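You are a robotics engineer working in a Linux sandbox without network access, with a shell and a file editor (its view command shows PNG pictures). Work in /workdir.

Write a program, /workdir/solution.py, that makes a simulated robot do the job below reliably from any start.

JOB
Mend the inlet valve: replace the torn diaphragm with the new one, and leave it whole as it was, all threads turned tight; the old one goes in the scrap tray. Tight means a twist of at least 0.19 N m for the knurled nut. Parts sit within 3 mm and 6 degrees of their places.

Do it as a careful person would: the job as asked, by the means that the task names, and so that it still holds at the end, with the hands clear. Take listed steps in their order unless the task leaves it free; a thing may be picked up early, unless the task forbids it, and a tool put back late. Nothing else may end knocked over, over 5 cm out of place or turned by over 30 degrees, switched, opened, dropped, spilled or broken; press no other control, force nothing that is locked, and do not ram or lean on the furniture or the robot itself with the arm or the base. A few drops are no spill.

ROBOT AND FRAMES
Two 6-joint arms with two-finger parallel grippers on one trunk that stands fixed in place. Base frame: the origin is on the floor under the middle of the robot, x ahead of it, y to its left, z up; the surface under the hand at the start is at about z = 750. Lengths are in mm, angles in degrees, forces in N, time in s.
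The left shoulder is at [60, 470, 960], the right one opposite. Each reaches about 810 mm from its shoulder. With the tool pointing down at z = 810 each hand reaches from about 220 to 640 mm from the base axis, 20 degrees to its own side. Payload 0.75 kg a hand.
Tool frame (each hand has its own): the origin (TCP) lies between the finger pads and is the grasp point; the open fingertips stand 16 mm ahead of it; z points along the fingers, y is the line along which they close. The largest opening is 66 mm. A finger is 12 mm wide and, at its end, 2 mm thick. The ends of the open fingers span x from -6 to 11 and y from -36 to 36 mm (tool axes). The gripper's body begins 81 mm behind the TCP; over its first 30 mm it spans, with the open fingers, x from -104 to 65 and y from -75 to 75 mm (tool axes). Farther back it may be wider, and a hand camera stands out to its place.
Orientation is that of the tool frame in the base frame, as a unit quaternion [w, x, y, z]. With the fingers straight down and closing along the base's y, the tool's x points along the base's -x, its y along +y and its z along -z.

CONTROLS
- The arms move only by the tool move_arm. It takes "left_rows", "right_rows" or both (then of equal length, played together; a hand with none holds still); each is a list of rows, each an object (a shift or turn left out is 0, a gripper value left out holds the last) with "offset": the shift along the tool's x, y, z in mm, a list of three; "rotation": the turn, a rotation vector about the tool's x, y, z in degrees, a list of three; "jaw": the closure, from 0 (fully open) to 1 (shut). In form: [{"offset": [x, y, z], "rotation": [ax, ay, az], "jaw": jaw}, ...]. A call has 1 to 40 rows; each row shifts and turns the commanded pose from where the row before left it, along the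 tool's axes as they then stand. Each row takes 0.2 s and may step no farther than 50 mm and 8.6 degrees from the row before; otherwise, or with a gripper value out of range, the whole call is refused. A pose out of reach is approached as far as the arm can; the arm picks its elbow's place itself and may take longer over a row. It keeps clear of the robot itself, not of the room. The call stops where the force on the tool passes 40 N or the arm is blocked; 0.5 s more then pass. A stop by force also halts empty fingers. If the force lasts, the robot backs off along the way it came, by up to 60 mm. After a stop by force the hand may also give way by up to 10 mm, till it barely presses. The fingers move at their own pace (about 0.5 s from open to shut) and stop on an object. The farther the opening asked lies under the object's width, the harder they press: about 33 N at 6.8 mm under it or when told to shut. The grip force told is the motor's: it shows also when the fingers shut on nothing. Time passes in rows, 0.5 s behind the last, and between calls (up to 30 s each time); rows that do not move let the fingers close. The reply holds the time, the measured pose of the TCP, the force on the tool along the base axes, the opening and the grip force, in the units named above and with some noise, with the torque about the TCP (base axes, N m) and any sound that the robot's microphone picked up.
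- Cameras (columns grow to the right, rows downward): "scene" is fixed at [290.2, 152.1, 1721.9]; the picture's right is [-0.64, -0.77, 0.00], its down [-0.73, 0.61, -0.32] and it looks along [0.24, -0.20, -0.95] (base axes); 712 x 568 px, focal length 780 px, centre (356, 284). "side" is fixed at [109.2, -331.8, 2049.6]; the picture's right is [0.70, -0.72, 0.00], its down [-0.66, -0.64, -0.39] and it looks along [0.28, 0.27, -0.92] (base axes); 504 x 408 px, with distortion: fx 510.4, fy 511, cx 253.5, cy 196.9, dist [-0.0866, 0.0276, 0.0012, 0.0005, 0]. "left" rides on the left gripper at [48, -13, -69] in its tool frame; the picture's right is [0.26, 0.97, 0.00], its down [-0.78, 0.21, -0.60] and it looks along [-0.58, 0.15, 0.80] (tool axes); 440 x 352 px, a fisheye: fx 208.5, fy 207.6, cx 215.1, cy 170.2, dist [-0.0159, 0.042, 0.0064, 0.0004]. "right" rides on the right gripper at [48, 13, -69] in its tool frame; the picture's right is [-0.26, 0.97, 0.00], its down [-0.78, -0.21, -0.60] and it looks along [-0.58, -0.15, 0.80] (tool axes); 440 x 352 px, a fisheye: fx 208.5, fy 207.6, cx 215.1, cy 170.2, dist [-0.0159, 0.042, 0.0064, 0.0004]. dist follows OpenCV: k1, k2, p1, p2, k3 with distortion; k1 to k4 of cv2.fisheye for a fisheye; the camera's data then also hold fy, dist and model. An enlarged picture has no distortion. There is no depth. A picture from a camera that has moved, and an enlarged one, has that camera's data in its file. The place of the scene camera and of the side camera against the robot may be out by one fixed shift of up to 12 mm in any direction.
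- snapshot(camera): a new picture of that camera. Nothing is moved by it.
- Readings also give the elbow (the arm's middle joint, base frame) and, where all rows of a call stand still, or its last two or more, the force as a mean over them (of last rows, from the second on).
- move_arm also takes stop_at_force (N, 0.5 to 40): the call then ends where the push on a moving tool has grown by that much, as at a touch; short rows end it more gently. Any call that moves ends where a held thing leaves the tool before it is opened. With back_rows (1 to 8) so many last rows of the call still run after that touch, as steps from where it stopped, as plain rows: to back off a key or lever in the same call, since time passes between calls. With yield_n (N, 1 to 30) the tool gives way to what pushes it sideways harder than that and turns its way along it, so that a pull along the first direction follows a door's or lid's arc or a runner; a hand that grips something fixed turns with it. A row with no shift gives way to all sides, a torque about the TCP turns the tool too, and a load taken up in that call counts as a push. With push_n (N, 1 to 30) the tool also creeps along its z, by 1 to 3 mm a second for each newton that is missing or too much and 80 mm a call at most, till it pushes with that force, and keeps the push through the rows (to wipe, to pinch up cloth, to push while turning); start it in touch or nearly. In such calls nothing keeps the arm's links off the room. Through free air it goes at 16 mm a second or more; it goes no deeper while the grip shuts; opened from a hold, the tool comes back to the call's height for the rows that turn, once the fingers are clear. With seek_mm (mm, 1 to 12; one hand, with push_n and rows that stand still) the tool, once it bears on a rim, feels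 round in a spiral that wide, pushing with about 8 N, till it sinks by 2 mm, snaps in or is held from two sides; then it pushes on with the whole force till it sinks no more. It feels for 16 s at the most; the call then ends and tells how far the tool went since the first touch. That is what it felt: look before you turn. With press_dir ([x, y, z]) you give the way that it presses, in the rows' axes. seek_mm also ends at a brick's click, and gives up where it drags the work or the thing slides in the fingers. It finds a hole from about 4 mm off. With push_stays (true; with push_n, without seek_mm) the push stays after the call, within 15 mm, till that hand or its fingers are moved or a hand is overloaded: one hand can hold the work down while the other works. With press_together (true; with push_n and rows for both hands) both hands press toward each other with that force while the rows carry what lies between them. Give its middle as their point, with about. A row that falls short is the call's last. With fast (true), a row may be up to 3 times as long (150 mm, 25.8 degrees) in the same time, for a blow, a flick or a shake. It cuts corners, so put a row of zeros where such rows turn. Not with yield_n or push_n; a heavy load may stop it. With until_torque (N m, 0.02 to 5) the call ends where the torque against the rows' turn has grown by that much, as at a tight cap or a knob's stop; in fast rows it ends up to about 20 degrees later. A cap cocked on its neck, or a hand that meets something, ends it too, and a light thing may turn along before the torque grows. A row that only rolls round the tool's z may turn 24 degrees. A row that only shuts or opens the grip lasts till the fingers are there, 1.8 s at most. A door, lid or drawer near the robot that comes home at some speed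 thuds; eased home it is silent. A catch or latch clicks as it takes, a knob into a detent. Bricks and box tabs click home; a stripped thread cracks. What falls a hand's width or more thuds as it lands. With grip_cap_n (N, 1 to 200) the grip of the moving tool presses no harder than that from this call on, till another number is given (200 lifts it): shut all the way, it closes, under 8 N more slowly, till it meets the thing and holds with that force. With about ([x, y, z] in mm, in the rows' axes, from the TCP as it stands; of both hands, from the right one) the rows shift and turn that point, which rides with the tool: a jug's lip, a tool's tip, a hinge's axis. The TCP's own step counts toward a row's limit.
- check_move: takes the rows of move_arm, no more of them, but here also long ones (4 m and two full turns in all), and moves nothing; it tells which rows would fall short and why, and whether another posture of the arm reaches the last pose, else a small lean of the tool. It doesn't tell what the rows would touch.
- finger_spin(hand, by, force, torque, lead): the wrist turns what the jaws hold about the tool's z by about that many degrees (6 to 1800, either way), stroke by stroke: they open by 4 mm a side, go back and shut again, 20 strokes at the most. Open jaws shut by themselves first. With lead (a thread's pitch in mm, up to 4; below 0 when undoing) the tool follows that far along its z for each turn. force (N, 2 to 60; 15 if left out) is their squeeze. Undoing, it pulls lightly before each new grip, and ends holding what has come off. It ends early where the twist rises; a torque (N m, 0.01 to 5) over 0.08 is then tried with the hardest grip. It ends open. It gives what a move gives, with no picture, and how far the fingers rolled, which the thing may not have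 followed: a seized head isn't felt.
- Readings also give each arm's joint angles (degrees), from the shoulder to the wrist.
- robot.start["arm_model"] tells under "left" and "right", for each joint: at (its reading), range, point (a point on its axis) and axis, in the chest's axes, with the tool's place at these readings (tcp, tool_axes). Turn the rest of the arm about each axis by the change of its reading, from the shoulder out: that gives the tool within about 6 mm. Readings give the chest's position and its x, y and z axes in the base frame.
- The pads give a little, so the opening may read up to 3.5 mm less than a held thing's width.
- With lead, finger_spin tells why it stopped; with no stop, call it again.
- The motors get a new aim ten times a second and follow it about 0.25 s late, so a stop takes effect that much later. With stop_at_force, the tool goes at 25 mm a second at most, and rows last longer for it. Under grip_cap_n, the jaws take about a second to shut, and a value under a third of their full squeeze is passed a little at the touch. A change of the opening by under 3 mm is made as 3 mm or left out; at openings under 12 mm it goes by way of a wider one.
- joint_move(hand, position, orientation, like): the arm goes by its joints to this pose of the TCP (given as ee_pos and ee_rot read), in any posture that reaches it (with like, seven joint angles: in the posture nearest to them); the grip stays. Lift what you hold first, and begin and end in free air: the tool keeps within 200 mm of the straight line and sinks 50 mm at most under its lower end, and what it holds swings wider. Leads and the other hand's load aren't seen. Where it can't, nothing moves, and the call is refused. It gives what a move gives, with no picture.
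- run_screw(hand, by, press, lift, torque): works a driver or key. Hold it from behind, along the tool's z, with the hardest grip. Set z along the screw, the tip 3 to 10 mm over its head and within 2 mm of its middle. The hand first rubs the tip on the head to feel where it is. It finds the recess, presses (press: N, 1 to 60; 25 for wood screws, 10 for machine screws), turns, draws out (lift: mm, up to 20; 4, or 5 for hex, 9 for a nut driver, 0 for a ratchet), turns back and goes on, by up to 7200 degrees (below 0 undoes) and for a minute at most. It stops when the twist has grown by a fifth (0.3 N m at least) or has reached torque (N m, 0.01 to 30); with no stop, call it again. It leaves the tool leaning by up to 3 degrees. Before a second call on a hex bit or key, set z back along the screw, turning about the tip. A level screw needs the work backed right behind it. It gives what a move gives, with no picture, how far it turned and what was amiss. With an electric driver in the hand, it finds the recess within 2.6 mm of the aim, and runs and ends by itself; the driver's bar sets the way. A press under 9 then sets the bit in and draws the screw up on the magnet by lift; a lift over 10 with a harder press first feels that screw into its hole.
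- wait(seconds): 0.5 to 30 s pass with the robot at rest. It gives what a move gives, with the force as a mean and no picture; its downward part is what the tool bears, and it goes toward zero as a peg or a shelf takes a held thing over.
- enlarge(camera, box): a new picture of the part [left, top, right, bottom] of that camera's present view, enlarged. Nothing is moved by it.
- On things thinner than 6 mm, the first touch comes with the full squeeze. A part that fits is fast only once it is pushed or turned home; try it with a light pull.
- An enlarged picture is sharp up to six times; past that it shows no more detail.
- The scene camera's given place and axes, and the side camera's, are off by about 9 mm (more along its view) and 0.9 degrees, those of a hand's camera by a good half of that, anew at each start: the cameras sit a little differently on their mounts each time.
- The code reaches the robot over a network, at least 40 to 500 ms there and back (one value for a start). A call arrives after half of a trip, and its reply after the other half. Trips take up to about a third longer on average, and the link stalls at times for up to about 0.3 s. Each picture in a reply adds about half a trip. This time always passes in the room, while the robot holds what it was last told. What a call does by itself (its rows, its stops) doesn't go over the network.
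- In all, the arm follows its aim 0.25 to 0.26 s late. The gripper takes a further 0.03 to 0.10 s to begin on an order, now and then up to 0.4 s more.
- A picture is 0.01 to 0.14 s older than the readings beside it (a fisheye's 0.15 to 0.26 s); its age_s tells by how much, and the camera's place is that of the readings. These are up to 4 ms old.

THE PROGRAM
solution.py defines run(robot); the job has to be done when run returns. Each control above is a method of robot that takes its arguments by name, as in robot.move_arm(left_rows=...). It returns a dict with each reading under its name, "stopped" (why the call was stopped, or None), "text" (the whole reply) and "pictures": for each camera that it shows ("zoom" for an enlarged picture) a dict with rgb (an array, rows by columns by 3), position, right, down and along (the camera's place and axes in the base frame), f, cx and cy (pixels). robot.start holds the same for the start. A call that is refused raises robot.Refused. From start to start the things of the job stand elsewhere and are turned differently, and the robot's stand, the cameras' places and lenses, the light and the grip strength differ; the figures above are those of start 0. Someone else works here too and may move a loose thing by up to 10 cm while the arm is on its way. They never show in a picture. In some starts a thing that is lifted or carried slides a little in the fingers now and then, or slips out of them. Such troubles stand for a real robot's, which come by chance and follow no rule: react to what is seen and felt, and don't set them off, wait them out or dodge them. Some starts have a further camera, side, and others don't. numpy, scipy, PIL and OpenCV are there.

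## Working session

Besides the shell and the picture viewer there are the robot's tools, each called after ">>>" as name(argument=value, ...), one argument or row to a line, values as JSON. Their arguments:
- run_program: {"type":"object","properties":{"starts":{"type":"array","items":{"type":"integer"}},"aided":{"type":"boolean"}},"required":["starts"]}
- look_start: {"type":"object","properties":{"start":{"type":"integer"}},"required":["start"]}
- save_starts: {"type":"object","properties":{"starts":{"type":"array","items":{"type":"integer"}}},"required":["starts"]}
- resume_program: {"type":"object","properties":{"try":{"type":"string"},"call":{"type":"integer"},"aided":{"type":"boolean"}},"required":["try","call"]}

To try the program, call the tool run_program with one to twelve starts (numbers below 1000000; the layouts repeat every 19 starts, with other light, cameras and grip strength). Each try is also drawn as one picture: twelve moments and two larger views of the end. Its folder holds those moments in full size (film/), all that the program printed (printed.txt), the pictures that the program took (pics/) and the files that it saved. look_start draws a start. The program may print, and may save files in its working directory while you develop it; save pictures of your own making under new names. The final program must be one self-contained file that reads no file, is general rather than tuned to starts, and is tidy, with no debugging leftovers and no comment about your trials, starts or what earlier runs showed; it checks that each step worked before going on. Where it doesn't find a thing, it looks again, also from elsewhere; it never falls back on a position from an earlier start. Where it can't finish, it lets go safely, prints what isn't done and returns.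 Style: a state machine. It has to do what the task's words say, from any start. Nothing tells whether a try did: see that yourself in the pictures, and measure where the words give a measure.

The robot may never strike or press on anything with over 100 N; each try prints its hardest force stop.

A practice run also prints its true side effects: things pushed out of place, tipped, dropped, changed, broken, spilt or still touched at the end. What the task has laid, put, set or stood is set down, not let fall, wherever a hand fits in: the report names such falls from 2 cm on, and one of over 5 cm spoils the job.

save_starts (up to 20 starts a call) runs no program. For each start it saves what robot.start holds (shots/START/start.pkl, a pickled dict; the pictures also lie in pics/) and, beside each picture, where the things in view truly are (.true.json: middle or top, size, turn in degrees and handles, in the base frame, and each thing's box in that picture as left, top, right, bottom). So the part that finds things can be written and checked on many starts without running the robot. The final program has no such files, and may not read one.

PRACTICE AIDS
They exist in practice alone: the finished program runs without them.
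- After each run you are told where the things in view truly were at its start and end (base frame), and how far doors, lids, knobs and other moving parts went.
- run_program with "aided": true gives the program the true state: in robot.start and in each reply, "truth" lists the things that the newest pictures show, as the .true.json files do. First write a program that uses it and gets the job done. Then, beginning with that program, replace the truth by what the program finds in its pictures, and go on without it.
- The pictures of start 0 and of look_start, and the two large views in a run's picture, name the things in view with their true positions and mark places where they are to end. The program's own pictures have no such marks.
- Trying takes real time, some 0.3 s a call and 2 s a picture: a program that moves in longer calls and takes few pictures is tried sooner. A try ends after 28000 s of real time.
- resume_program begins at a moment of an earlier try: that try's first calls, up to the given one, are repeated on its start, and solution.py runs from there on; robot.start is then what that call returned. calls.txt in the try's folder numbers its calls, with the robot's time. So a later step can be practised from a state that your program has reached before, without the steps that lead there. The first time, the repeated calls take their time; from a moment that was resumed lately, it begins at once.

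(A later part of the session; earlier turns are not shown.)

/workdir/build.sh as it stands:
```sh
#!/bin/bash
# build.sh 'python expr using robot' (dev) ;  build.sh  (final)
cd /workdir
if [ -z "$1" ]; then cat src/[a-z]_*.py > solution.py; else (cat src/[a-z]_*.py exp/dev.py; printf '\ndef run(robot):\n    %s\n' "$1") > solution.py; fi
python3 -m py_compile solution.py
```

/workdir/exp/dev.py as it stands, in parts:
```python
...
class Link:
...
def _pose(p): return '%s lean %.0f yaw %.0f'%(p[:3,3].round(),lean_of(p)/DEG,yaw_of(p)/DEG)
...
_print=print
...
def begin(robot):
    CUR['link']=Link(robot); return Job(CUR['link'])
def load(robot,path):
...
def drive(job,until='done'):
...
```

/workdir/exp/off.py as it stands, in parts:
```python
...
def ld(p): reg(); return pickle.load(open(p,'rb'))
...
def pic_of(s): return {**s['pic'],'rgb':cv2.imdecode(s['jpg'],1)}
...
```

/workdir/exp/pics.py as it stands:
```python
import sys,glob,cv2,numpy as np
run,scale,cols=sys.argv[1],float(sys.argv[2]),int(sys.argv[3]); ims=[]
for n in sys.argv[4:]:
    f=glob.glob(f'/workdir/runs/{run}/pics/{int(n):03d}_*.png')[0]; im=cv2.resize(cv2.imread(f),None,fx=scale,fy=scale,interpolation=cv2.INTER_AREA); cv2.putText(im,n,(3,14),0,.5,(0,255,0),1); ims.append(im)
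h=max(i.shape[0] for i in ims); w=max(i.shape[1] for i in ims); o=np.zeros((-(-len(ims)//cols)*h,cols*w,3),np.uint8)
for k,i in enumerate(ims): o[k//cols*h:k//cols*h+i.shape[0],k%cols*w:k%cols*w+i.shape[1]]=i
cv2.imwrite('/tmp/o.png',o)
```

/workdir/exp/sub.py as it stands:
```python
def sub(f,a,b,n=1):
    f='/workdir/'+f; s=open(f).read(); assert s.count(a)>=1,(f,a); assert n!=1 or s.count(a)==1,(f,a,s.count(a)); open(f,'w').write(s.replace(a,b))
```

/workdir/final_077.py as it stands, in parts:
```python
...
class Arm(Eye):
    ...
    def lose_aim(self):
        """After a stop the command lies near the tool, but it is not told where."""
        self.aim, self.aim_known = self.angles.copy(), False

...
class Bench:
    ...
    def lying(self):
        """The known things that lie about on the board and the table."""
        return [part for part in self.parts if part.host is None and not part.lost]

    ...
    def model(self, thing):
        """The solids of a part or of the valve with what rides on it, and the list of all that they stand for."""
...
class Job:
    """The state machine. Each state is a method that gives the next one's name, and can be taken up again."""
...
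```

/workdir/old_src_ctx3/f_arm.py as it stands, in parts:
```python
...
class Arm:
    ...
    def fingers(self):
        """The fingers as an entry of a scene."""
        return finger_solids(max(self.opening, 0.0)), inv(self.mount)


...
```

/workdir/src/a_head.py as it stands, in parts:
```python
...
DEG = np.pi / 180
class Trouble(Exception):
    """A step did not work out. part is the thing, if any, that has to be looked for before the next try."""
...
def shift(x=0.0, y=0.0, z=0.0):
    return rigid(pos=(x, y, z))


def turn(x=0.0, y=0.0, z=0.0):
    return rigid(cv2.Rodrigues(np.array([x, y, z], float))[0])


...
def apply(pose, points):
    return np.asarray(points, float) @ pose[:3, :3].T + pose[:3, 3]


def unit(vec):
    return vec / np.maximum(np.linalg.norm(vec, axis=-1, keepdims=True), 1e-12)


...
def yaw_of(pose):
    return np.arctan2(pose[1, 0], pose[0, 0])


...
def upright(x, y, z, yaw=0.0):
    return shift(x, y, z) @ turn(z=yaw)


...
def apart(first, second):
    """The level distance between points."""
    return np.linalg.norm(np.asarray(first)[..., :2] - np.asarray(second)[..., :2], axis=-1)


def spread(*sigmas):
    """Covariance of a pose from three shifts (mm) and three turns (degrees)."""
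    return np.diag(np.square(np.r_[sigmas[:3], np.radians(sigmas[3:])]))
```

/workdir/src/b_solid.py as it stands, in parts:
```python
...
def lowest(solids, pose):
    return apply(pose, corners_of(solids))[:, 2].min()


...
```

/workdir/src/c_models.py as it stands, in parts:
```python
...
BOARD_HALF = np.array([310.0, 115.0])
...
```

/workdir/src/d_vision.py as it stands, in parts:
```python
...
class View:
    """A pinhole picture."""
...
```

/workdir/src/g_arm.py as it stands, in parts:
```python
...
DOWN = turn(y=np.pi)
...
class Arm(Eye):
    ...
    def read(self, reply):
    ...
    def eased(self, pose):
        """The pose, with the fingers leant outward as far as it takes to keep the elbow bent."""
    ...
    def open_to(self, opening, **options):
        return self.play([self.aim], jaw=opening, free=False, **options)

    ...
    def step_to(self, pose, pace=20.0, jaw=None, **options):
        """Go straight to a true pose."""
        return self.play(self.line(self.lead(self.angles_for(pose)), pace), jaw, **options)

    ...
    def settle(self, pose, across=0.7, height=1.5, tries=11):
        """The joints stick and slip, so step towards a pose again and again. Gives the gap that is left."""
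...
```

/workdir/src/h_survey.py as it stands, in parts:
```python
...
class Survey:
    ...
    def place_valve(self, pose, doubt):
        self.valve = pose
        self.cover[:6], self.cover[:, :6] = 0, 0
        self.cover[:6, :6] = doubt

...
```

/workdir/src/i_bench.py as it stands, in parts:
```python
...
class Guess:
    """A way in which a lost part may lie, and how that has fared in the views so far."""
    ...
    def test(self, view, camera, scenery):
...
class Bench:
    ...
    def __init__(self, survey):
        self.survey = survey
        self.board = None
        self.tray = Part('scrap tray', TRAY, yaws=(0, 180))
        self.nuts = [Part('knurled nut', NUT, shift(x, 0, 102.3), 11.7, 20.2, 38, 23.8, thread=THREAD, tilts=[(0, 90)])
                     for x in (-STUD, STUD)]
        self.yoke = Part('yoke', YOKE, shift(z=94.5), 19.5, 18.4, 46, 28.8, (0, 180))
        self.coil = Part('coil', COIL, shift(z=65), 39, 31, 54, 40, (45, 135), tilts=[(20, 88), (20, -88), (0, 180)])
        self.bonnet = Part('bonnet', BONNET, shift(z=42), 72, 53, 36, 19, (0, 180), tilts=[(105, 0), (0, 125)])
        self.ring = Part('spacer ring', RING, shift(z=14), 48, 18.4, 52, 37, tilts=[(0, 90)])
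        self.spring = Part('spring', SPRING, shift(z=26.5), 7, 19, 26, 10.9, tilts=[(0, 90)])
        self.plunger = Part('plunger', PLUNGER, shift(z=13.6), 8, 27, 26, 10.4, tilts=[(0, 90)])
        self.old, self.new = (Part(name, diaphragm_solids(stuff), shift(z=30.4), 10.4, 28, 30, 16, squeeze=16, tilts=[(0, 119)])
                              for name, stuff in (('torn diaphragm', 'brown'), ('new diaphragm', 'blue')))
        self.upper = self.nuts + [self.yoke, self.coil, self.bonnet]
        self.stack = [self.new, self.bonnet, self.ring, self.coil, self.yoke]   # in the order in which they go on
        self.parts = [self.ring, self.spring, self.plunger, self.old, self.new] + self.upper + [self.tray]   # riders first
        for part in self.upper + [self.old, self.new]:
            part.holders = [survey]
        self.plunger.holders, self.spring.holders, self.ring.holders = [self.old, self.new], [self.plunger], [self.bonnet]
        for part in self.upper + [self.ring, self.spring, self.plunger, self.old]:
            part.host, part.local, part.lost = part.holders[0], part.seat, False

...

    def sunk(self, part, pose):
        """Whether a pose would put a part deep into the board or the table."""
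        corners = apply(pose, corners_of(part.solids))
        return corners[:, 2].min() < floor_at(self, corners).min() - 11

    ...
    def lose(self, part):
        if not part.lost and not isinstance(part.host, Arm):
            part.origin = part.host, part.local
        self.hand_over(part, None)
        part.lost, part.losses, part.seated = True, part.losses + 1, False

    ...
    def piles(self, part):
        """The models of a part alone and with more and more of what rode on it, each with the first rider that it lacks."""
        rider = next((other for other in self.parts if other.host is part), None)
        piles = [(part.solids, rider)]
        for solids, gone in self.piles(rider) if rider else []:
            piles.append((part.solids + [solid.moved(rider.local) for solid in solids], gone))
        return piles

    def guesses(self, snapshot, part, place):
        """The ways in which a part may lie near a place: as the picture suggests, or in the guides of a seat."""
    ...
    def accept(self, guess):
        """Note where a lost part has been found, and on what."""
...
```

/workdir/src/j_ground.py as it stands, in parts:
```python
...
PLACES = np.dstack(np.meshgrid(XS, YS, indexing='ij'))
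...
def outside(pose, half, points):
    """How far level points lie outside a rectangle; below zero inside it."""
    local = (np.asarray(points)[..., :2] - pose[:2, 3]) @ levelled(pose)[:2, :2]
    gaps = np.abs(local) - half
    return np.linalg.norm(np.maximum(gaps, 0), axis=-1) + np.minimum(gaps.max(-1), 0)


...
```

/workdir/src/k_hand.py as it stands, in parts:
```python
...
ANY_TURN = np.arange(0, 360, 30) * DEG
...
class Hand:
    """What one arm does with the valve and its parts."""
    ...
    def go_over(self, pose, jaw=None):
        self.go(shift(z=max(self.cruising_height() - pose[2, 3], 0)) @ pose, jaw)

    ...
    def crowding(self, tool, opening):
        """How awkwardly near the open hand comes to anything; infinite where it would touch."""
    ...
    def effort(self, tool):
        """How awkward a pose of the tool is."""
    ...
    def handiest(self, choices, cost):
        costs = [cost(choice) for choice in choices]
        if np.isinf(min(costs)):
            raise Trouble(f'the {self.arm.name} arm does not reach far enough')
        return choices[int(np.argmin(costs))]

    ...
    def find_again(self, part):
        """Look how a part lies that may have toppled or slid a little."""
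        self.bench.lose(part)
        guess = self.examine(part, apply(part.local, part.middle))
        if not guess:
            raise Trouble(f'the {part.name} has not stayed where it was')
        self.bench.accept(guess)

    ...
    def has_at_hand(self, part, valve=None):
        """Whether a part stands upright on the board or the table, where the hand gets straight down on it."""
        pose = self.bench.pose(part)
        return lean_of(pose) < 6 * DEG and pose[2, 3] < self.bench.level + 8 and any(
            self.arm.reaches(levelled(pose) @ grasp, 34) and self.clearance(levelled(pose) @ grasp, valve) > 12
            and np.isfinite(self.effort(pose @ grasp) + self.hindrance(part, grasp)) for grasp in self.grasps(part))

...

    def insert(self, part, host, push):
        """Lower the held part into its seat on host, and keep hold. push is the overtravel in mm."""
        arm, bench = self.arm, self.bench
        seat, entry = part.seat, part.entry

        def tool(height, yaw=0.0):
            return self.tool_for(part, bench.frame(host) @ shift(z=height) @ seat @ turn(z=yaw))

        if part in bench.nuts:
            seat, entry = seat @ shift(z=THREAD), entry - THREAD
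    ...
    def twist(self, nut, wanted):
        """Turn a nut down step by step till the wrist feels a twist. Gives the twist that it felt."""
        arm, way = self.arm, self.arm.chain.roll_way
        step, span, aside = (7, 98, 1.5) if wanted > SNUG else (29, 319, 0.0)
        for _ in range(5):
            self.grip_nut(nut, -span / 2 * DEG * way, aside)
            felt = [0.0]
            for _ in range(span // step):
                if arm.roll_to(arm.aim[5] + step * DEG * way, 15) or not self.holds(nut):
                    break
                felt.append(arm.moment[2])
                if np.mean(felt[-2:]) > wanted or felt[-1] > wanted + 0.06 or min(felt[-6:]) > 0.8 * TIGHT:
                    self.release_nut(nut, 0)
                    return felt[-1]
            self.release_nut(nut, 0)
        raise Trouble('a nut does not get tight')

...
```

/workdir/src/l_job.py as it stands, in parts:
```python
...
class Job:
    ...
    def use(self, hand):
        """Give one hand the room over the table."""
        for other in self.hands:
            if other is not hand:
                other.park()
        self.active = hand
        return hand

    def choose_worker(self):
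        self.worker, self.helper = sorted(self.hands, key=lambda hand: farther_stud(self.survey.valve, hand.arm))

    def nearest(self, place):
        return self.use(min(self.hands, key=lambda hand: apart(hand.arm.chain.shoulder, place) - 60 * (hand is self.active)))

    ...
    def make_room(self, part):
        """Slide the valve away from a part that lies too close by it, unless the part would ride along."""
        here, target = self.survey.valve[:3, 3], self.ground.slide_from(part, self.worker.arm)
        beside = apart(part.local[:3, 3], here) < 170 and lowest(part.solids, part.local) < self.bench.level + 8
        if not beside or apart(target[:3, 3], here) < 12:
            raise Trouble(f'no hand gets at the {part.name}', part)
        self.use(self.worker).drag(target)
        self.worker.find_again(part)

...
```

View /workdir/runs/077_start193/film.png

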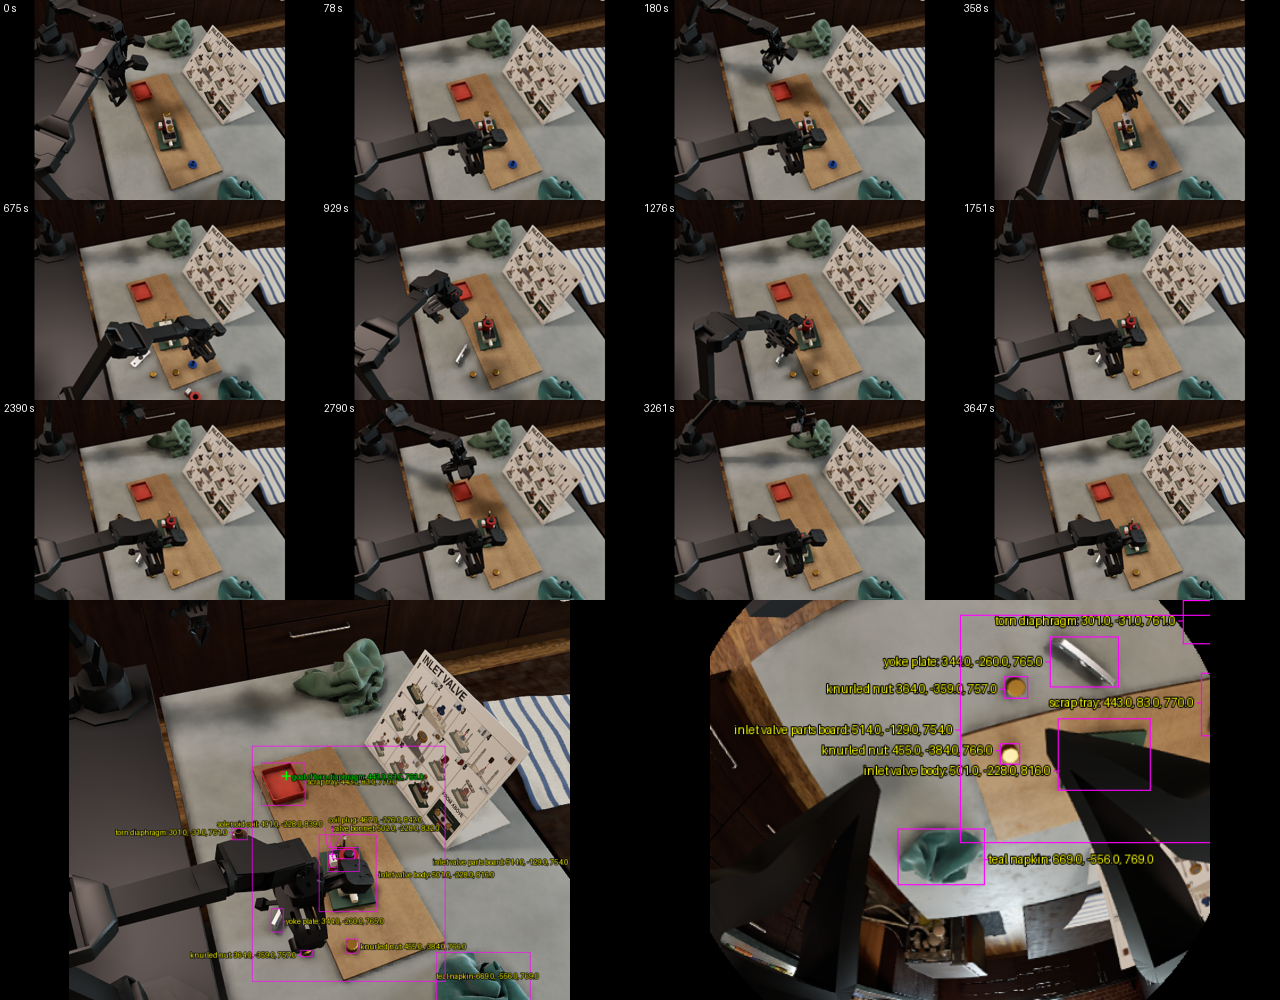

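```bash
cd /workdir && cat > /tmp/ed.py <<'EOF'
exec(open('/workdir/exp/sub.py').read())
sub('src/i_bench.py', "19.5, 18.4, 46, 28.8, (0, 180))", "19.5, 18.4, 46, 28.8, (0, 180), tilts=[(90, 0)])")
sub('src/k_hand.py', """    def insert(self, part, host, push):
""", '''    def lay_flat(self, plate):
        """Tip a plate that stands on its long edge onto its face, with a slow push of the shut fingers."""
        arm = self.arm

        def tool(past, side, yaw):
            place = apply(plate.local, plate.middle) + [0, 0, 22] + past * side * unit(plate.local[:3, 2] * [1, 1, 0])
            return arm.eased(upright(*place, yaw) @ DOWN)

        def cost(push):
            return sum(self.effort(pose) + self.crowding(pose, 0) for pose in (tool(past, *push) for past in (-19, 19, 40)))

        push = self.handiest(list(itertools.product((1, -1), ANY_TURN)), cost)
        self.go_over(tool(-19, *push), 0)
        arm.step_to(arm.eased(shift(z=30) @ tool(-19, *push)))
        if np.linalg.norm(arm.settle(tool(-19, *push), 2.0, 2.0, 5)) > 5:
            raise Trouble(f'the hand does not get down beside the {plate.name}', plate)
        arm.step_to(tool(16, *push), 3.0)
        self.find_again(plate)

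    def insert(self, part, host, push):
''')
sub('src/l_job.py', """        for _ in range(5):
            pinches =""", """        for _ in range(5):
            if part is self.bench.yoke and abs(part.local[2, 1]) > 0.87 and self.bench.grounded(part):
                self.nearest(part.local[:3, 3]).lay_flat(part)
            pinches =""")
sub('src/l_job.py', """        beside = apart(part.local[:3, 3], here) < 170 and lowest(part.solids, part.local) < self.bench.level + 8
        if not beside or apart(target[:3, 3], here) < 12:
""", """        if not self.bench.grounded(part) or apart(part.local[:3, 3], here) > 170 or apart(target[:3, 3], here) < 12:
""")
sub('src/i_bench.py', """    def sunk(self, part, pose):
""", '''    def grounded(self, part):
        """Whether a part that lies about touches the board or the table."""
        return lowest(part.solids, part.local) < self.level + 8

    def sunk(self, part, pose):
''')
EOF
python3 /tmp/ed.py; awk 'length>130{print FILENAME": "FNR}' src/*.py
cat >> exp/dev.py <<'EOF'
def midway(robot):
    """practice only: take up a try in which all but the yoke and the nuts is fitted again"""
    job=begin(robot); b=job.bench; T=robot.start['truth']; _print([(t['name'],t['centre']) for t in T if 'yoke' in t['name']])
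    for p in b.nuts+[b.yoke,b.old]: p.host,p.lost,p.seated=None,True,False
    b.new.host,b.new.local,b.new.lost=job.survey,b.new.seat,False; b.plunger.host=b.new
    job.fitted=b.stack[:4]; job.hands[0].arm.open_to(66)
    drive(job,'bring_near')
    for p,at in zip(b.nuts+[b.old],[(455,-384,759),(364,-359,750),(301,-31,750)]):
        p.local=shift(*at); job.use(job.worker).find_again(p)
    g=job.ground; g.room=np.maximum(g.room,np.minimum(70-apart(PLACES,np.array([344,-260])),outside(b.board,BOARD_HALF,PLACES)))
    b.yoke.local=shift(330,-250,800); b.yoke.origin=(None,shift(330,-250,750)); b.yoke.losses=1
    job.state,job.interrupted='recover','build_up'
    drive(job,'run_nuts_down')
EOF
./build.sh "drive(begin(robot))" && python3 exp/mock.py 3 | tail -1
cat > /tmp/t.py <<'EOF'
exec(open('/workdir/exp/off.py').read())
class R: start={}; Refused=Exception
job=load(R,'/workdir/runs/074_start117/s0369_strip.pkl'); b=job.bench; h=job.worker; y=b.yoke; b.coil.lost=True
y.local=upright(344,-260,b.level-9,-131*DEG)@y.rests[1]; _print(y.local.round(2),apply(y.local,y.middle),b.grounded(y),h.has_at_hand(y))
def go(s,p,j=None): _print(_pose(p@DOWN)); raise SystemExit
Hand.go_over=go; h.lay_flat(y)
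EOF
python3 /tmp/t.py; sed -n 568,580p runs/077_start193/calls.txt | tr '\n' ';'
python3 exp/pics.py 077_start184 0.55 5 554 559 561 562 594; cp /tmp/o.png /tmp/o1.png; python3 exp/pics.py 077_start191 0.55 5 897 908 912 914 922; python3 -c "
import cv2,numpy as np
a,b=cv2.imread('/tmp/o1.png'),cv2.imread('/tmp/o.png'); w=max(a.shape[1],b.shape[1]); cv2.imwrite('/tmp/o2.png',np.vstack([np.pad(i,((0,0),(0,w-i.shape[1]),(0,0))) for i in (a,b)]))"; ./build.sh "midway(robot)"
```

```text
mock 3 t 1102 calls 744
[[  -0.66    0.     -0.75  346.95]
 [  -0.75   -0.      0.66 -262.57]
 [   0.      1.      0.    763.86]
 [   0.      0.      0.      1.  ]] [ 344.   -260.    763.86] True False
[ 358. -272.  786.] lean 0 yaw 30
568 894.7 s move_arm;569 896.3 s move_arm;570 898.3 s move_arm;571 899.3 s move_arm;572 899.8 s enlarge;573 903.0 s move_arm;574 904.0 s move_arm;575 905.1 s move_arm;576 907.1 s move_arm;577 908.1 s joint_move;578 910.3 s move_arm;579 910.8 s snapshot;580 911.6 s enlarge;
```

View /tmp/o2.png

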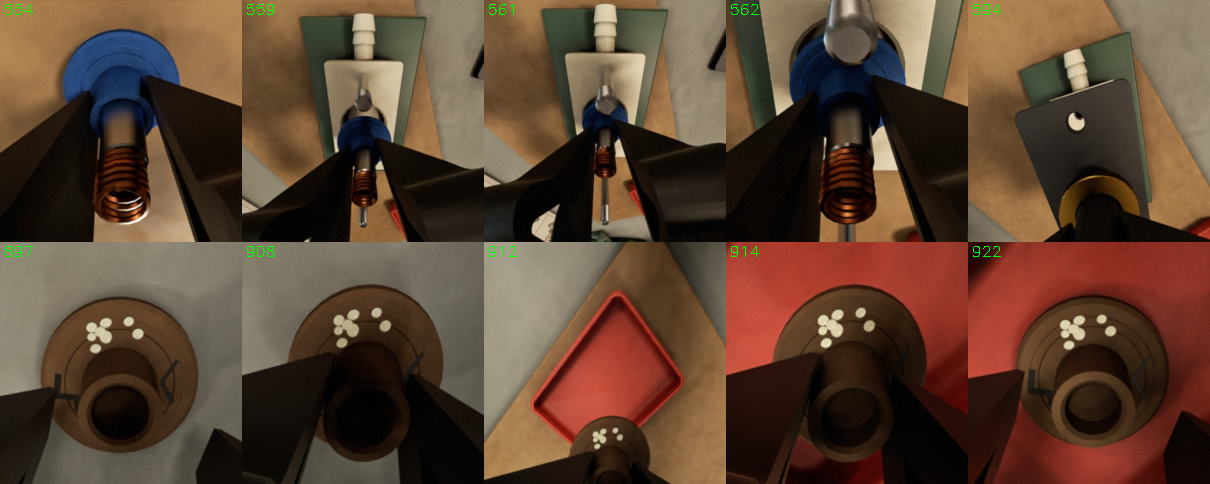

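>>> save_starts(
  starts=[193],
)

```text
shots/193: start.pkl, pics/000_scene.true.json, pics/000_right.true.json, pics/000_left.true.json, pics/000_side.true.json
```

```bash
cd /workdir && grep -n "class Link" -A22 exp/dev.py | cut -c1-220; sed -n 1,60p src/e_eyes.py | grep -n "class Eye" ; grep -n "class Eye" -A50 src/e_eyes.py
```

```text
6:class Link:
7-    def __init__(s,robot,n=0): s.r=robot; s.n=n; s.start=robot.start; s.Refused=robot.Refused; s.last=robot.start; s.t=robot.start.get('t',0)
8-    def __getstate__(s): return {'n':s.n}
9-    def __setstate__(s,d): s.n=d['n']
10-    def __getattr__(s,k):
11-        if k.startswith('__') or k=='r': raise AttributeError(k)
12-        def f(**kw):
13-            s.n+=1; s.last=getattr(s.r,k)(**kw); s.t=s.last.get('t',s.t)
14-            if s.last.get('stopped'): tr('  STOP',s.last['stopped'][:100])
15-            for ln in s.last.get('text','').splitlines():
16-                if any(w in ln for w in('out of reach','thud','click','crack','sound','hear')): tr('  SOUND',ln[:80])
17-            return s.last
18-        return f
19-def reg():
20-    import types
21-    m=types.ModuleType(__name__); m.__dict__.update(globals()); sys.modules[__name__]=m
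22-def tr(*a): TRACE.append('%4d '%CUR['link'].n+' '.join(str(x) for x in a))
23-def _wrap(cls,name,after=None,before=None):
24-    f=getattr(cls,name)
25-    def g(self,*a,**k):
26-        if before: before(self,*a,**k)
27-        r=f(self,*a,**k)
28-        if after: after(self,r,*a,**k)
109:class Eye:
110-    """A camera that stays where it is."""
111-
112-    def __init__(self, robot, name):
113-        picture = robot.start['pictures'][name]
114-        self.robot, self.name = robot, name
115-        self.lens = {key: value for key, value in picture.items() if key != 'rgb'}
116-        self.frame = np.array(picture['rgb'].shape[1::-1])
117-        self.view = None
118-
119-    @property
120-    def camera(self):
121-        return camera_pose(self.lens)
122-
123-    def own_parts(self):
124-        """What the camera sees of its bearer, as entries of a scene."""
125-        return []
126-
127-    def note_pose(self, picture):
128-        """A fixed camera learns nothing from the pose that a picture tells."""
129-
130-    def snapshot(self):
131-        time.sleep(PICTURE_AGE)
132-        picture = self.robot.snapshot(camera=self.name)['pictures'][self.name]
133-        self.note_pose(picture)
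134-        return Snapshot(picture, self.camera)
135-
136-    def zoom(self, points, margin=8):
137-        """Take a new, enlarged view that holds some points of the room."""
138-        pixels = camera_pixels(self.lens, apply(inv(self.camera), points))
139-        low = np.clip(pixels.min(0) - margin, 0, self.frame - 40)
140-        high = np.clip(pixels.max(0) + margin, low + 40, self.frame)
141-        time.sleep(PICTURE_AGE)
142-        picture = self.robot.enlarge(camera=self.name, box=[int(v) for v in np.r_[low, high]])['pictures']['zoom']
143-        self.note_pose(picture)
144-        self.view = View(picture)
```

```bash
cd /workdir && cat > /tmp/ed.py <<'EOF'
exec(open('/workdir/exp/sub.py').read())
sub('exp/dev.py', """    job=begin(robot); b=job.bench; T=robot.start['truth']; _print([(t['name'],t['centre']) for t in T if 'yoke' in t['name']])
""", """    link=CUR['link']=Link(robot,578); link.start=pickle.load(open('/workdir/shots/193/start.pkl','rb')); job=Job(link); b=job.bench
    for h in job.hands: h.arm.read(robot.start); h.arm.lose_aim()
""")
sub('exp/dev.py', "job.fitted=b.stack[:4]; job.hands[0].arm.open_to(66)", "job.fitted=b.stack[:4]")
sub('exp/dev.py', """        p.local=shift(*at); job.use(job.worker).find_again(p)
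""", """        p.local,p.lost=shift(*at),False
""")
EOF
python3 /tmp/ed.py; ./build.sh "midway(robot)"; cat > /tmp/t.py <<'EOF'
exec(open('/workdir/exp/off.py').read())
S=pickle.load(open('/workdir/shots/193/start.pkl','rb'))
class R: start=S; Refused=KeyError
def drive(job,until): _print('drive',until,len(job.bench.model(job.survey)[0]),job.bench.lying()); raise SystemExit
midway(R)
EOF
python3 /tmp/t.py
```

```text
drive bring_near 17 []
```

>>> resume_program(
  try="077_start193",
  call=578,
)

```text
start 193: the program crashed; ended at 960 s after 43 calls; force stops 0; side effects: none; picture: runs/079_start193/film.png
truly, at the start (base frame, mm): inlet valve body middle [486.0, -199.0, 816.0], turned -98.0 degrees; new diaphragm middle [536.0, -370.0, 770.0], turned 50.0 degrees; valve bonnet middle [486.0, -199.0, 832.0], turned -98.0 degrees; solenoid coil middle [475.0, -197.0, 839.0], turned -98.0 degrees; yoke plate middle [486.0, -199.0, 857.0], turned -98.0 degrees; coil plug middle [451.0, -194.0, 842.0], turned -98.0 degrees; knurled nut middle [491.0, -161.0, 869.0], turned -98.0 degrees; knurled nut middle [481.0, -236.0, 869.0], turned -98.0 degrees; inlet scrap top [443.0, 84.0, 763.0], turned -87.0 degrees; scrap tray middle [443.0, 84.0, 770.0], turned -87.0 degrees; inlet valve parts board middle [514.0, -128.0, 754.0], turned -87.0 degrees
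truly, at the end (base frame, mm): inlet valve body middle [484.0, -197.0, 816.0], turned -96.0 degrees; new diaphragm middle [484.0, -197.0, 800.0], turned 123.0 degrees; valve bonnet middle [484.0, -197.0, 832.0], turned -96.0 degrees; spacer ring middle [485.0, -197.0, 819.0], turned -95.0 degrees; solenoid coil middle [473.0, -196.0, 839.0], turned -96.0 degrees; yoke plate middle [346.0, -260.0, 765.0], turned -134.0 degrees; coil plug middle [450.0, -193.0, 842.0], turned -96.0 degrees; knurled nut middle [455.0, -384.0, 766.0], turned -29.0 degrees; knurled nut middle [364.0, -359.0, 757.0], turned 7.0 degrees; torn diaphragm middle [301.0, -31.0, 761.0], turned -120.0 degrees; inlet scrap top [443.0, 84.0, 763.0], turned -87.0 degrees; scrap tray middle [443.0, 84.0, 770.0], turned -87.0 degrees; teal napkin middle [669.0, -556.0, 769.0], its own corners [[741.0, -564.0, 752.0], [715.0, -637.0, 751.0], [674.0, -586.0, 799.0], [692.0, -472.0, 751.0]], 26% lying open; inlet valve parts board middle [514.0, -128.0, 754.0], turned -87.0 degrees
find_valve: matmul: Input operand 0 does not have enough dimensions (has 0, gufunc core with signature (n?,k),(k,m?)->(n?,m?) requires 1) @582
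find_valve: matmul: Input operand 0 does not have enough dimensions (has 0, gufunc core with signature (n?,k),(k,m?)->(n?,m?) requires 1) @587
find_valve: matmul: Input operand 0 does not have enough dimensions (has 0, gufunc core with signature (n?,k),(k,m?)->(n?,m?) requires 1) @592
find_valve: matmul: Input operand 0 does not have enough dimensions (has 0, gufunc core with signature (n?,k),(k,m?)->(n?,m?) requires 1) @599
find_valve: matmul: Input operand 0 does not have enough dimensions (has 0, gufunc core with signature (n?,k),(k,m?)->(n?,m?) requires 1) @604
find_valve: matmul: Input operand 0 does not have enough dimensions (has 0, gufunc core with signature (n?,k),(k,m?)->(n?,m?) requires 1) @609
find_valve: matmul: Input operand 0 does not have enough dimensions (has 0, gufunc core with signature (n?,k),(k,m?)->(n?,m?) requires 1) @616
find_valve: matmul: Input operand 0 does not have enough dimensions (has 0, gufunc core with signature (n?,k),(k,m?)->(n?,m?) requires 1) @621
Not done: the yoke is not fitted; the nuts are not tightened; the torn diaphragm is not in the scrap tray; find_valve was given up. @621
Traceback (most recent call last):
  File "solution.py", line 2981, in run
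    midway(robot)
    ~~~~~~^^^^^^^
  File "solution.py", line 2975, in midway
    g=job.ground; g.room=np.maximum(g.room,np.minimum(70-apart(PLACES,np.array([344,-260])),outside(b.board,BOARD_HALF,PLACES)))
                                    ^^^^^^
AttributeError: 'NoneType' object has no attribute 'room'
```

```bash
cd /workdir && cat > /tmp/ed.py <<'EOF'
exec(open('/workdir/exp/sub.py').read())
sub('exp/dev.py', """    drive(job,'bring_near')
    for p,at""", """    job.survey.place_valve(upright(484,-197,759,-96*DEG),spread(60, 60, 2, 0.1, 0.1, 10)); job.choose_worker(); job.state='look_round'
    drive(job,'bring_near')
    for p,at""")
EOF
python3 /tmp/ed.py; ./build.sh "midway(robot)"
```

```text
(no output)
```

>>> resume_program(
  try="077_start193",
  call=578,
)

```text
start 193: the program ran to its end; ended at 1267 s after 195 calls; force stops 0; side effects: none; picture: runs/080_start193/film.png
truly, at the start (base frame, mm): inlet valve body middle [486.0, -199.0, 816.0], turned -98.0 degrees; new diaphragm middle [536.0, -370.0, 770.0], turned 50.0 degrees; valve bonnet middle [486.0, -199.0, 832.0], turned -98.0 degrees; solenoid coil middle [475.0, -197.0, 839.0], turned -98.0 degrees; yoke plate middle [486.0, -199.0, 857.0], turned -98.0 degrees; coil plug middle [451.0, -194.0, 842.0], turned -98.0 degrees; knurled nut middle [491.0, -161.0, 869.0], turned -98.0 degrees; knurled nut middle [481.0, -236.0, 869.0], turned -98.0 degrees; inlet scrap top [443.0, 84.0, 763.0], turned -87.0 degrees; scrap tray middle [443.0, 84.0, 770.0], turned -87.0 degrees; inlet valve parts board middle [514.0, -128.0, 754.0], turned -87.0 degrees
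truly, at the end (base frame, mm): inlet valve body middle [484.0, -197.0, 816.0], turned -96.0 degrees; valve bonnet middle [484.0, -197.0, 832.0], turned -96.0 degrees; spacer ring middle [485.0, -197.0, 819.0], turned -95.0 degrees; solenoid coil middle [473.0, -196.0, 839.0], turned -96.0 degrees; yoke plate middle [484.0, -197.0, 858.0], turned 84.0 degrees; coil plug middle [450.0, -193.0, 842.0], turned -96.0 degrees; knurled nut middle [455.0, -384.0, 766.0], turned -29.0 degrees; knurled nut middle [364.0, -359.0, 757.0], turned 7.0 degrees; torn diaphragm middle [301.0, -31.0, 761.0], turned -120.0 degrees; inlet scrap top [443.0, 84.0, 763.0], turned -87.0 degrees; inlet valve parts board middle [515.0, -128.0, 754.0], turned -87.0 degrees; scrap tray middle [443.0, 84.0, 770.0], turned -87.0 degrees; inlet valve leaflet middle [823.0, -13.0, 883.0], turned -83.0 degrees; teal napkin middle [669.0, -556.0, 769.0], its own corners [[741.0, -564.0, 752.0], [715.0, -637.0, 751.0], [674.0, -586.0, 799.0], [692.0, -472.0, 751.0]], 26% lying open
```

```bash
cd /workdir; sed -n '/STATE recover/,$p' runs/080_start193/trace.txt | grep -v "see#" | cut -c1-140 | head -32; cat > /tmp/t.py <<'EOF'
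exec(open('/workdir/exp/off.py').read())
class R: start={}; Refused=Exception
# heading is kept through the on-edge pose
job=load(R,'/workdir/runs/074_start117/s0369_strip.pkl'); b=job.bench; y=b.yoke
for seen in (-134,46):
    y.local=upright(330,-250,800,-120*DEG)
    for pose in (upright(344,-260,750,seen*DEG)@turn(x=0.03)@y.rests[1], upright(330,-245,750,46*DEG)):
        b.lose(y); b.accept(Guess(y,b.piles(y)[0],pose,np.eye(6)))
    _print('heading',round(yaw_of(y.local)/DEG))
for run in sys.argv[1:]:
    d='/workdir/runs/'+run; states=sorted(glob.glob(d+'/s[0-9]*_recover.pkl'))
    for e in [e for e in ld(d+'/exams.pkl') if e['part']=='yoke' and e['views']][:9]:
        job=load(R,[s for s in states if int(s.split('/')[-1][1:5])<=e['call']][-1]); b=job.bench; y=b.yoke; b.lose(y)
        sights=[(View(pic_of(v)),v['cam'],v['others']) for v in e['views'][:3]]
        gs=b.guesses(e['snap'],y,e['place'])
        for s,g in itertools.product(sights,gs): g.test(*s)
        f=lambda gs:'%d/%.2f'%max([(g.merit,g.trust) for g in gs],default=(0,0))
        _print(run,e['call'],len(sights),'old %d'%max(g['merit'] for g in e['guesses']),'flat',f([g for g in gs if abs(g.pose[2,1])<.8]),'edge',f([g for g in gs if abs(g.pose[2,1])>=.8]))
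EOF
(timeout 150 python3 /tmp/t.py 075_start114 075_start117 075_start115 > /tmp/a.txt 2>&1 & timeout 150 python3 /tmp/t.py 075_start119 075_start170 074_start120 > /tmp/b.txt 2>&1; wait); cat /tmp/a.txt; tail -n +3 /tmp/b.txt
```

```text
 675 === STATE recover t 1093
 677   jaw 66.0 65.9
 693   strays [[336.0, -272.0, 757.0], [441.0, 417.0, 757.0], [378.0, -236.0, 757.0], [547.0, 276.0, 757.0], [508.0, 153.0, 766.0], [516.0, 
 693 EXAMINE right yoke t 1128
 697   exam#1 41/0.59/L69; 19/0.68/L92; -4/0.45/L91
 700   exam#1 73/0.73/L69; 65/0.67/L95; 2/0.53/L2
 703   exam#1 36/0.41/L95; 14/0.36/L69; -50/0.38/L2
 703   refined 36 -> 227 [ 347. -265.  757.] lean 69 yaw 45
 703   refined -50 -> 70 [ 349. -264.  762.] lean 60 yaw 47
 703 FOUND yoke [ 347. -265.  757.] lean 69 yaw 45 on None 227 0.82
 703 === STATE build_up t 1149
 707   settle [ 1.3 -0.4  1.7]
 708 EXAMINE right yoke t 1162
 713   exam#2 110/0.90/L1; 40/0.77/L90; -3/0.49/L95
 716   exam#2 265/0.95/L1; 33/0.47/L90; -21/0.45/L88
 719   exam#2 321/0.68/L1; 25/0.47/L92; -1/0.58/L90
 719   refined 25 -> 87 [ 363. -277.  770.] lean 131 yaw -133
 719   refined 321 -> 321 [ 358. -274.  751.] lean 1 yaw 46
 719 FOUND yoke [ 358. -274.  751.] lean 1 yaw 46 on None 321 0.93
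 719   pinch right 2.5 lean 0 slant 1
 719   pinch left inf False
 719   spot yoke [ 548. -364.  761.]
 719 PICK right yoke t 1184
 726   settle [ 0.8  0.2 -0.3]
 727   jaw 0 29.0
 730 SET_DOWN right yoke t 1205
 736   settle [-0.5 -0.   1.7]
 738   sink left 0.9 [ 0.1 -0.3] F 7.7
 739   sink left 3.4 [ 0.2 -0.3] F 9.2
 741   jaw 46 45.9
 743 PICK right yoke t 1224
 751   settle [-0.5 -0.3  0.1]
heading -134
heading -134
075_start114 349 1 old 26 flat 0/0.00 edge 1/0.00
075_start114 353 2 old 0 flat 0/0.00 edge 49/0.46
075_start114 387 3 old 410 flat 578/0.92 edge 6/0.34
075_start114 474 3 old 669 flat 665/0.95 edge 88/0.66
075_start114 500 3 old 538 flat 628/0.95 edge 132/0.67
075_start114 526 3 old 629 flat 630/0.96 edge 62/0.61
075_start117 339 1 old 0 flat 0/0.00 edge -1/0.00
075_start117 343 2 old 25 flat 14/0.26 edge 65/0.74
075_start117 379 1 old -139 flat -139/0.00 edge -39/0.00
075_start117 383 1 old -135 flat -155/0.00 edge -25/0.00
075_start117 388 1 old -82 flat -84/0.00 edge -25/0.00
075_start117 392 1 old -24 flat -30/0.00 edge 33/0.34
075_start117 396 1 old -61 flat -65/0.00 edge -15/0.00
075_start117 400 1 old 6 flat 1/0.25 edge 55/0.44
075_start117 404 1 old -30 flat -21/0.00 edge -35/0.00
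075_start115 318 3 old 0 flat 0/0.00 edge -47/0.52
075_start115 376 3 old 620 flat 605/0.96 edge 115/0.65
075_start115 508 1 old 0 flat 0/0.00 edge 49/0.46
075_start115 512 2 old 162 flat 162/0.95 edge 93/0.90
075_start115 548 3 old 441 flat 433/0.88 edge 3/0.62
075_start119 417 1 old 0 flat -9/0.00 edge -2/0.24
075_start119 421 1 old 18 flat 29/0.24 edge 25/0.30
075_start119 425 1 old 0 flat 0/0.00 edge -37/0.00
075_start119 456 3 old 425 flat 438/0.91 edge -36/0.55
075_start119 523 3 old 7 flat 17/0.00 edge 70/0.68
075_start119 551 1 old -41 flat -49/0.00 edge -13/0.23
075_start119 555 2 old 300 flat 331/0.93 edge -44/0.25
075_start170 365 3 old -11 flat 35/0.45 edge -48/0.00
075_start170 446 3 old 220 flat 220/0.81 edge 5/0.38
075_start170 492 3 old 492 flat 477/0.83 edge 116/0.65
075_start170 644 3 old 465 flat 450/0.79 edge 114/0.65
075_start170 670 3 old 329 flat 352/0.79 edge 158/0.72
075_start170 696 3 old 449 flat 451/0.84 edge 265/0.82
074_start120 340 1 old -65 flat -56/0.00 edge -31/0.00
074_start120 344 1 old -26 flat -23/0.00 edge 50/0.40
074_start120 349 1 old -61 flat -62/0.00 edge -18/0.00
074_start120 356 1 old -75 flat -60/0.00 edge 0/0.00
074_start120 360 1 old -48 flat -42/0.00 edge 77/0.40
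074_start120 364 1 old -159 flat -166/0.00 edge 0/0.00
074_start120 368 1 old -227 flat -184/0.00 edge -126/0.00
074_start120 372 1 old -156 flat -187/0.00 edge 0/0.00
074_start120 377 1 old -112 flat -58/0.00 edge 0/0.00
```

```bash
cd /workdir && cp final_077.py solution.py && wc solution.py && cat build.sh && diff -r old_src_077 src | head -150
```

```text
  2666  16379 137074 solution.py
#!/bin/bash
# build.sh 'python expr using robot' (dev) ;  build.sh  (final)
cd /workdir
if [ -z "$1" ]; then cat src/[a-z]_*.py > solution.py; else (cat src/[a-z]_*.py exp/dev.py; printf '\ndef run(robot):\n    %s\n' "$1") > solution.py; fi
python3 -m py_compile solution.py
diff -r old_src_077/i_bench.py src/i_bench.py
111c111
<         self.yoke = Part('yoke', YOKE, shift(z=94.5), 19.5, 18.4, 46, 28.8, (0, 180))
---
>         self.yoke = Part('yoke', YOKE, shift(z=94.5), 19.5, 18.4, 46, 28.8, (0, 180), tilts=[(90, 0)])
207a208,211
> 
>     def grounded(self, part):
>         """Whether a part that lies about touches the board or the table."""
>         return lowest(part.solids, part.local) < self.level + 8
diff -r old_src_077/k_hand.py src/k_hand.py
410a411,429
>     def lay_flat(self, plate):
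>         """Tip a plate that stands on its long edge onto its face, with a slow push of the shut fingers."""
>         arm = self.arm
> 
>         def tool(past, side, yaw):
>             place = apply(plate.local, plate.middle) + [0, 0, 22] + past * side * unit(plate.local[:3, 2] * [1, 1, 0])
>             return arm.eased(upright(*place, yaw) @ DOWN)
> 
>         def cost(push):
>             return sum(self.effort(pose) + self.crowding(pose, 0) for pose in (tool(past, *push) for past in (-19, 19, 40)))
> 
>         push = self.handiest(list(itertools.product((1, -1), ANY_TURN)), cost)
>         self.go_over(tool(-19, *push), 0)
>         arm.step_to(arm.eased(shift(z=30) @ tool(-19, *push)))
>         if np.linalg.norm(arm.settle(tool(-19, *push), 2.0, 2.0, 5)) > 5:
>             raise Trouble(f'the hand does not get down beside the {plate.name}', plate)
>         arm.step_to(tool(16, *push), 3.0)
>         self.find_again(plate)
> 
diff -r old_src_077/l_job.py src/l_job.py
225a226,227
>             if part is self.bench.yoke and abs(part.local[2, 1]) > 0.87 and self.bench.grounded(part):
>                 self.nearest(part.local[:3, 3]).lay_flat(part)
241,242c243
<         beside = apart(part.local[:3, 3], here) < 170 and lowest(part.solids, part.local) < self.bench.level + 8
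<         if not beside or apart(target[:3, 3], here) < 12:
---
>         if not self.bench.grounded(part) or apart(part.local[:3, 3], here) > 170 or apart(target[:3, 3], here) < 12:
```

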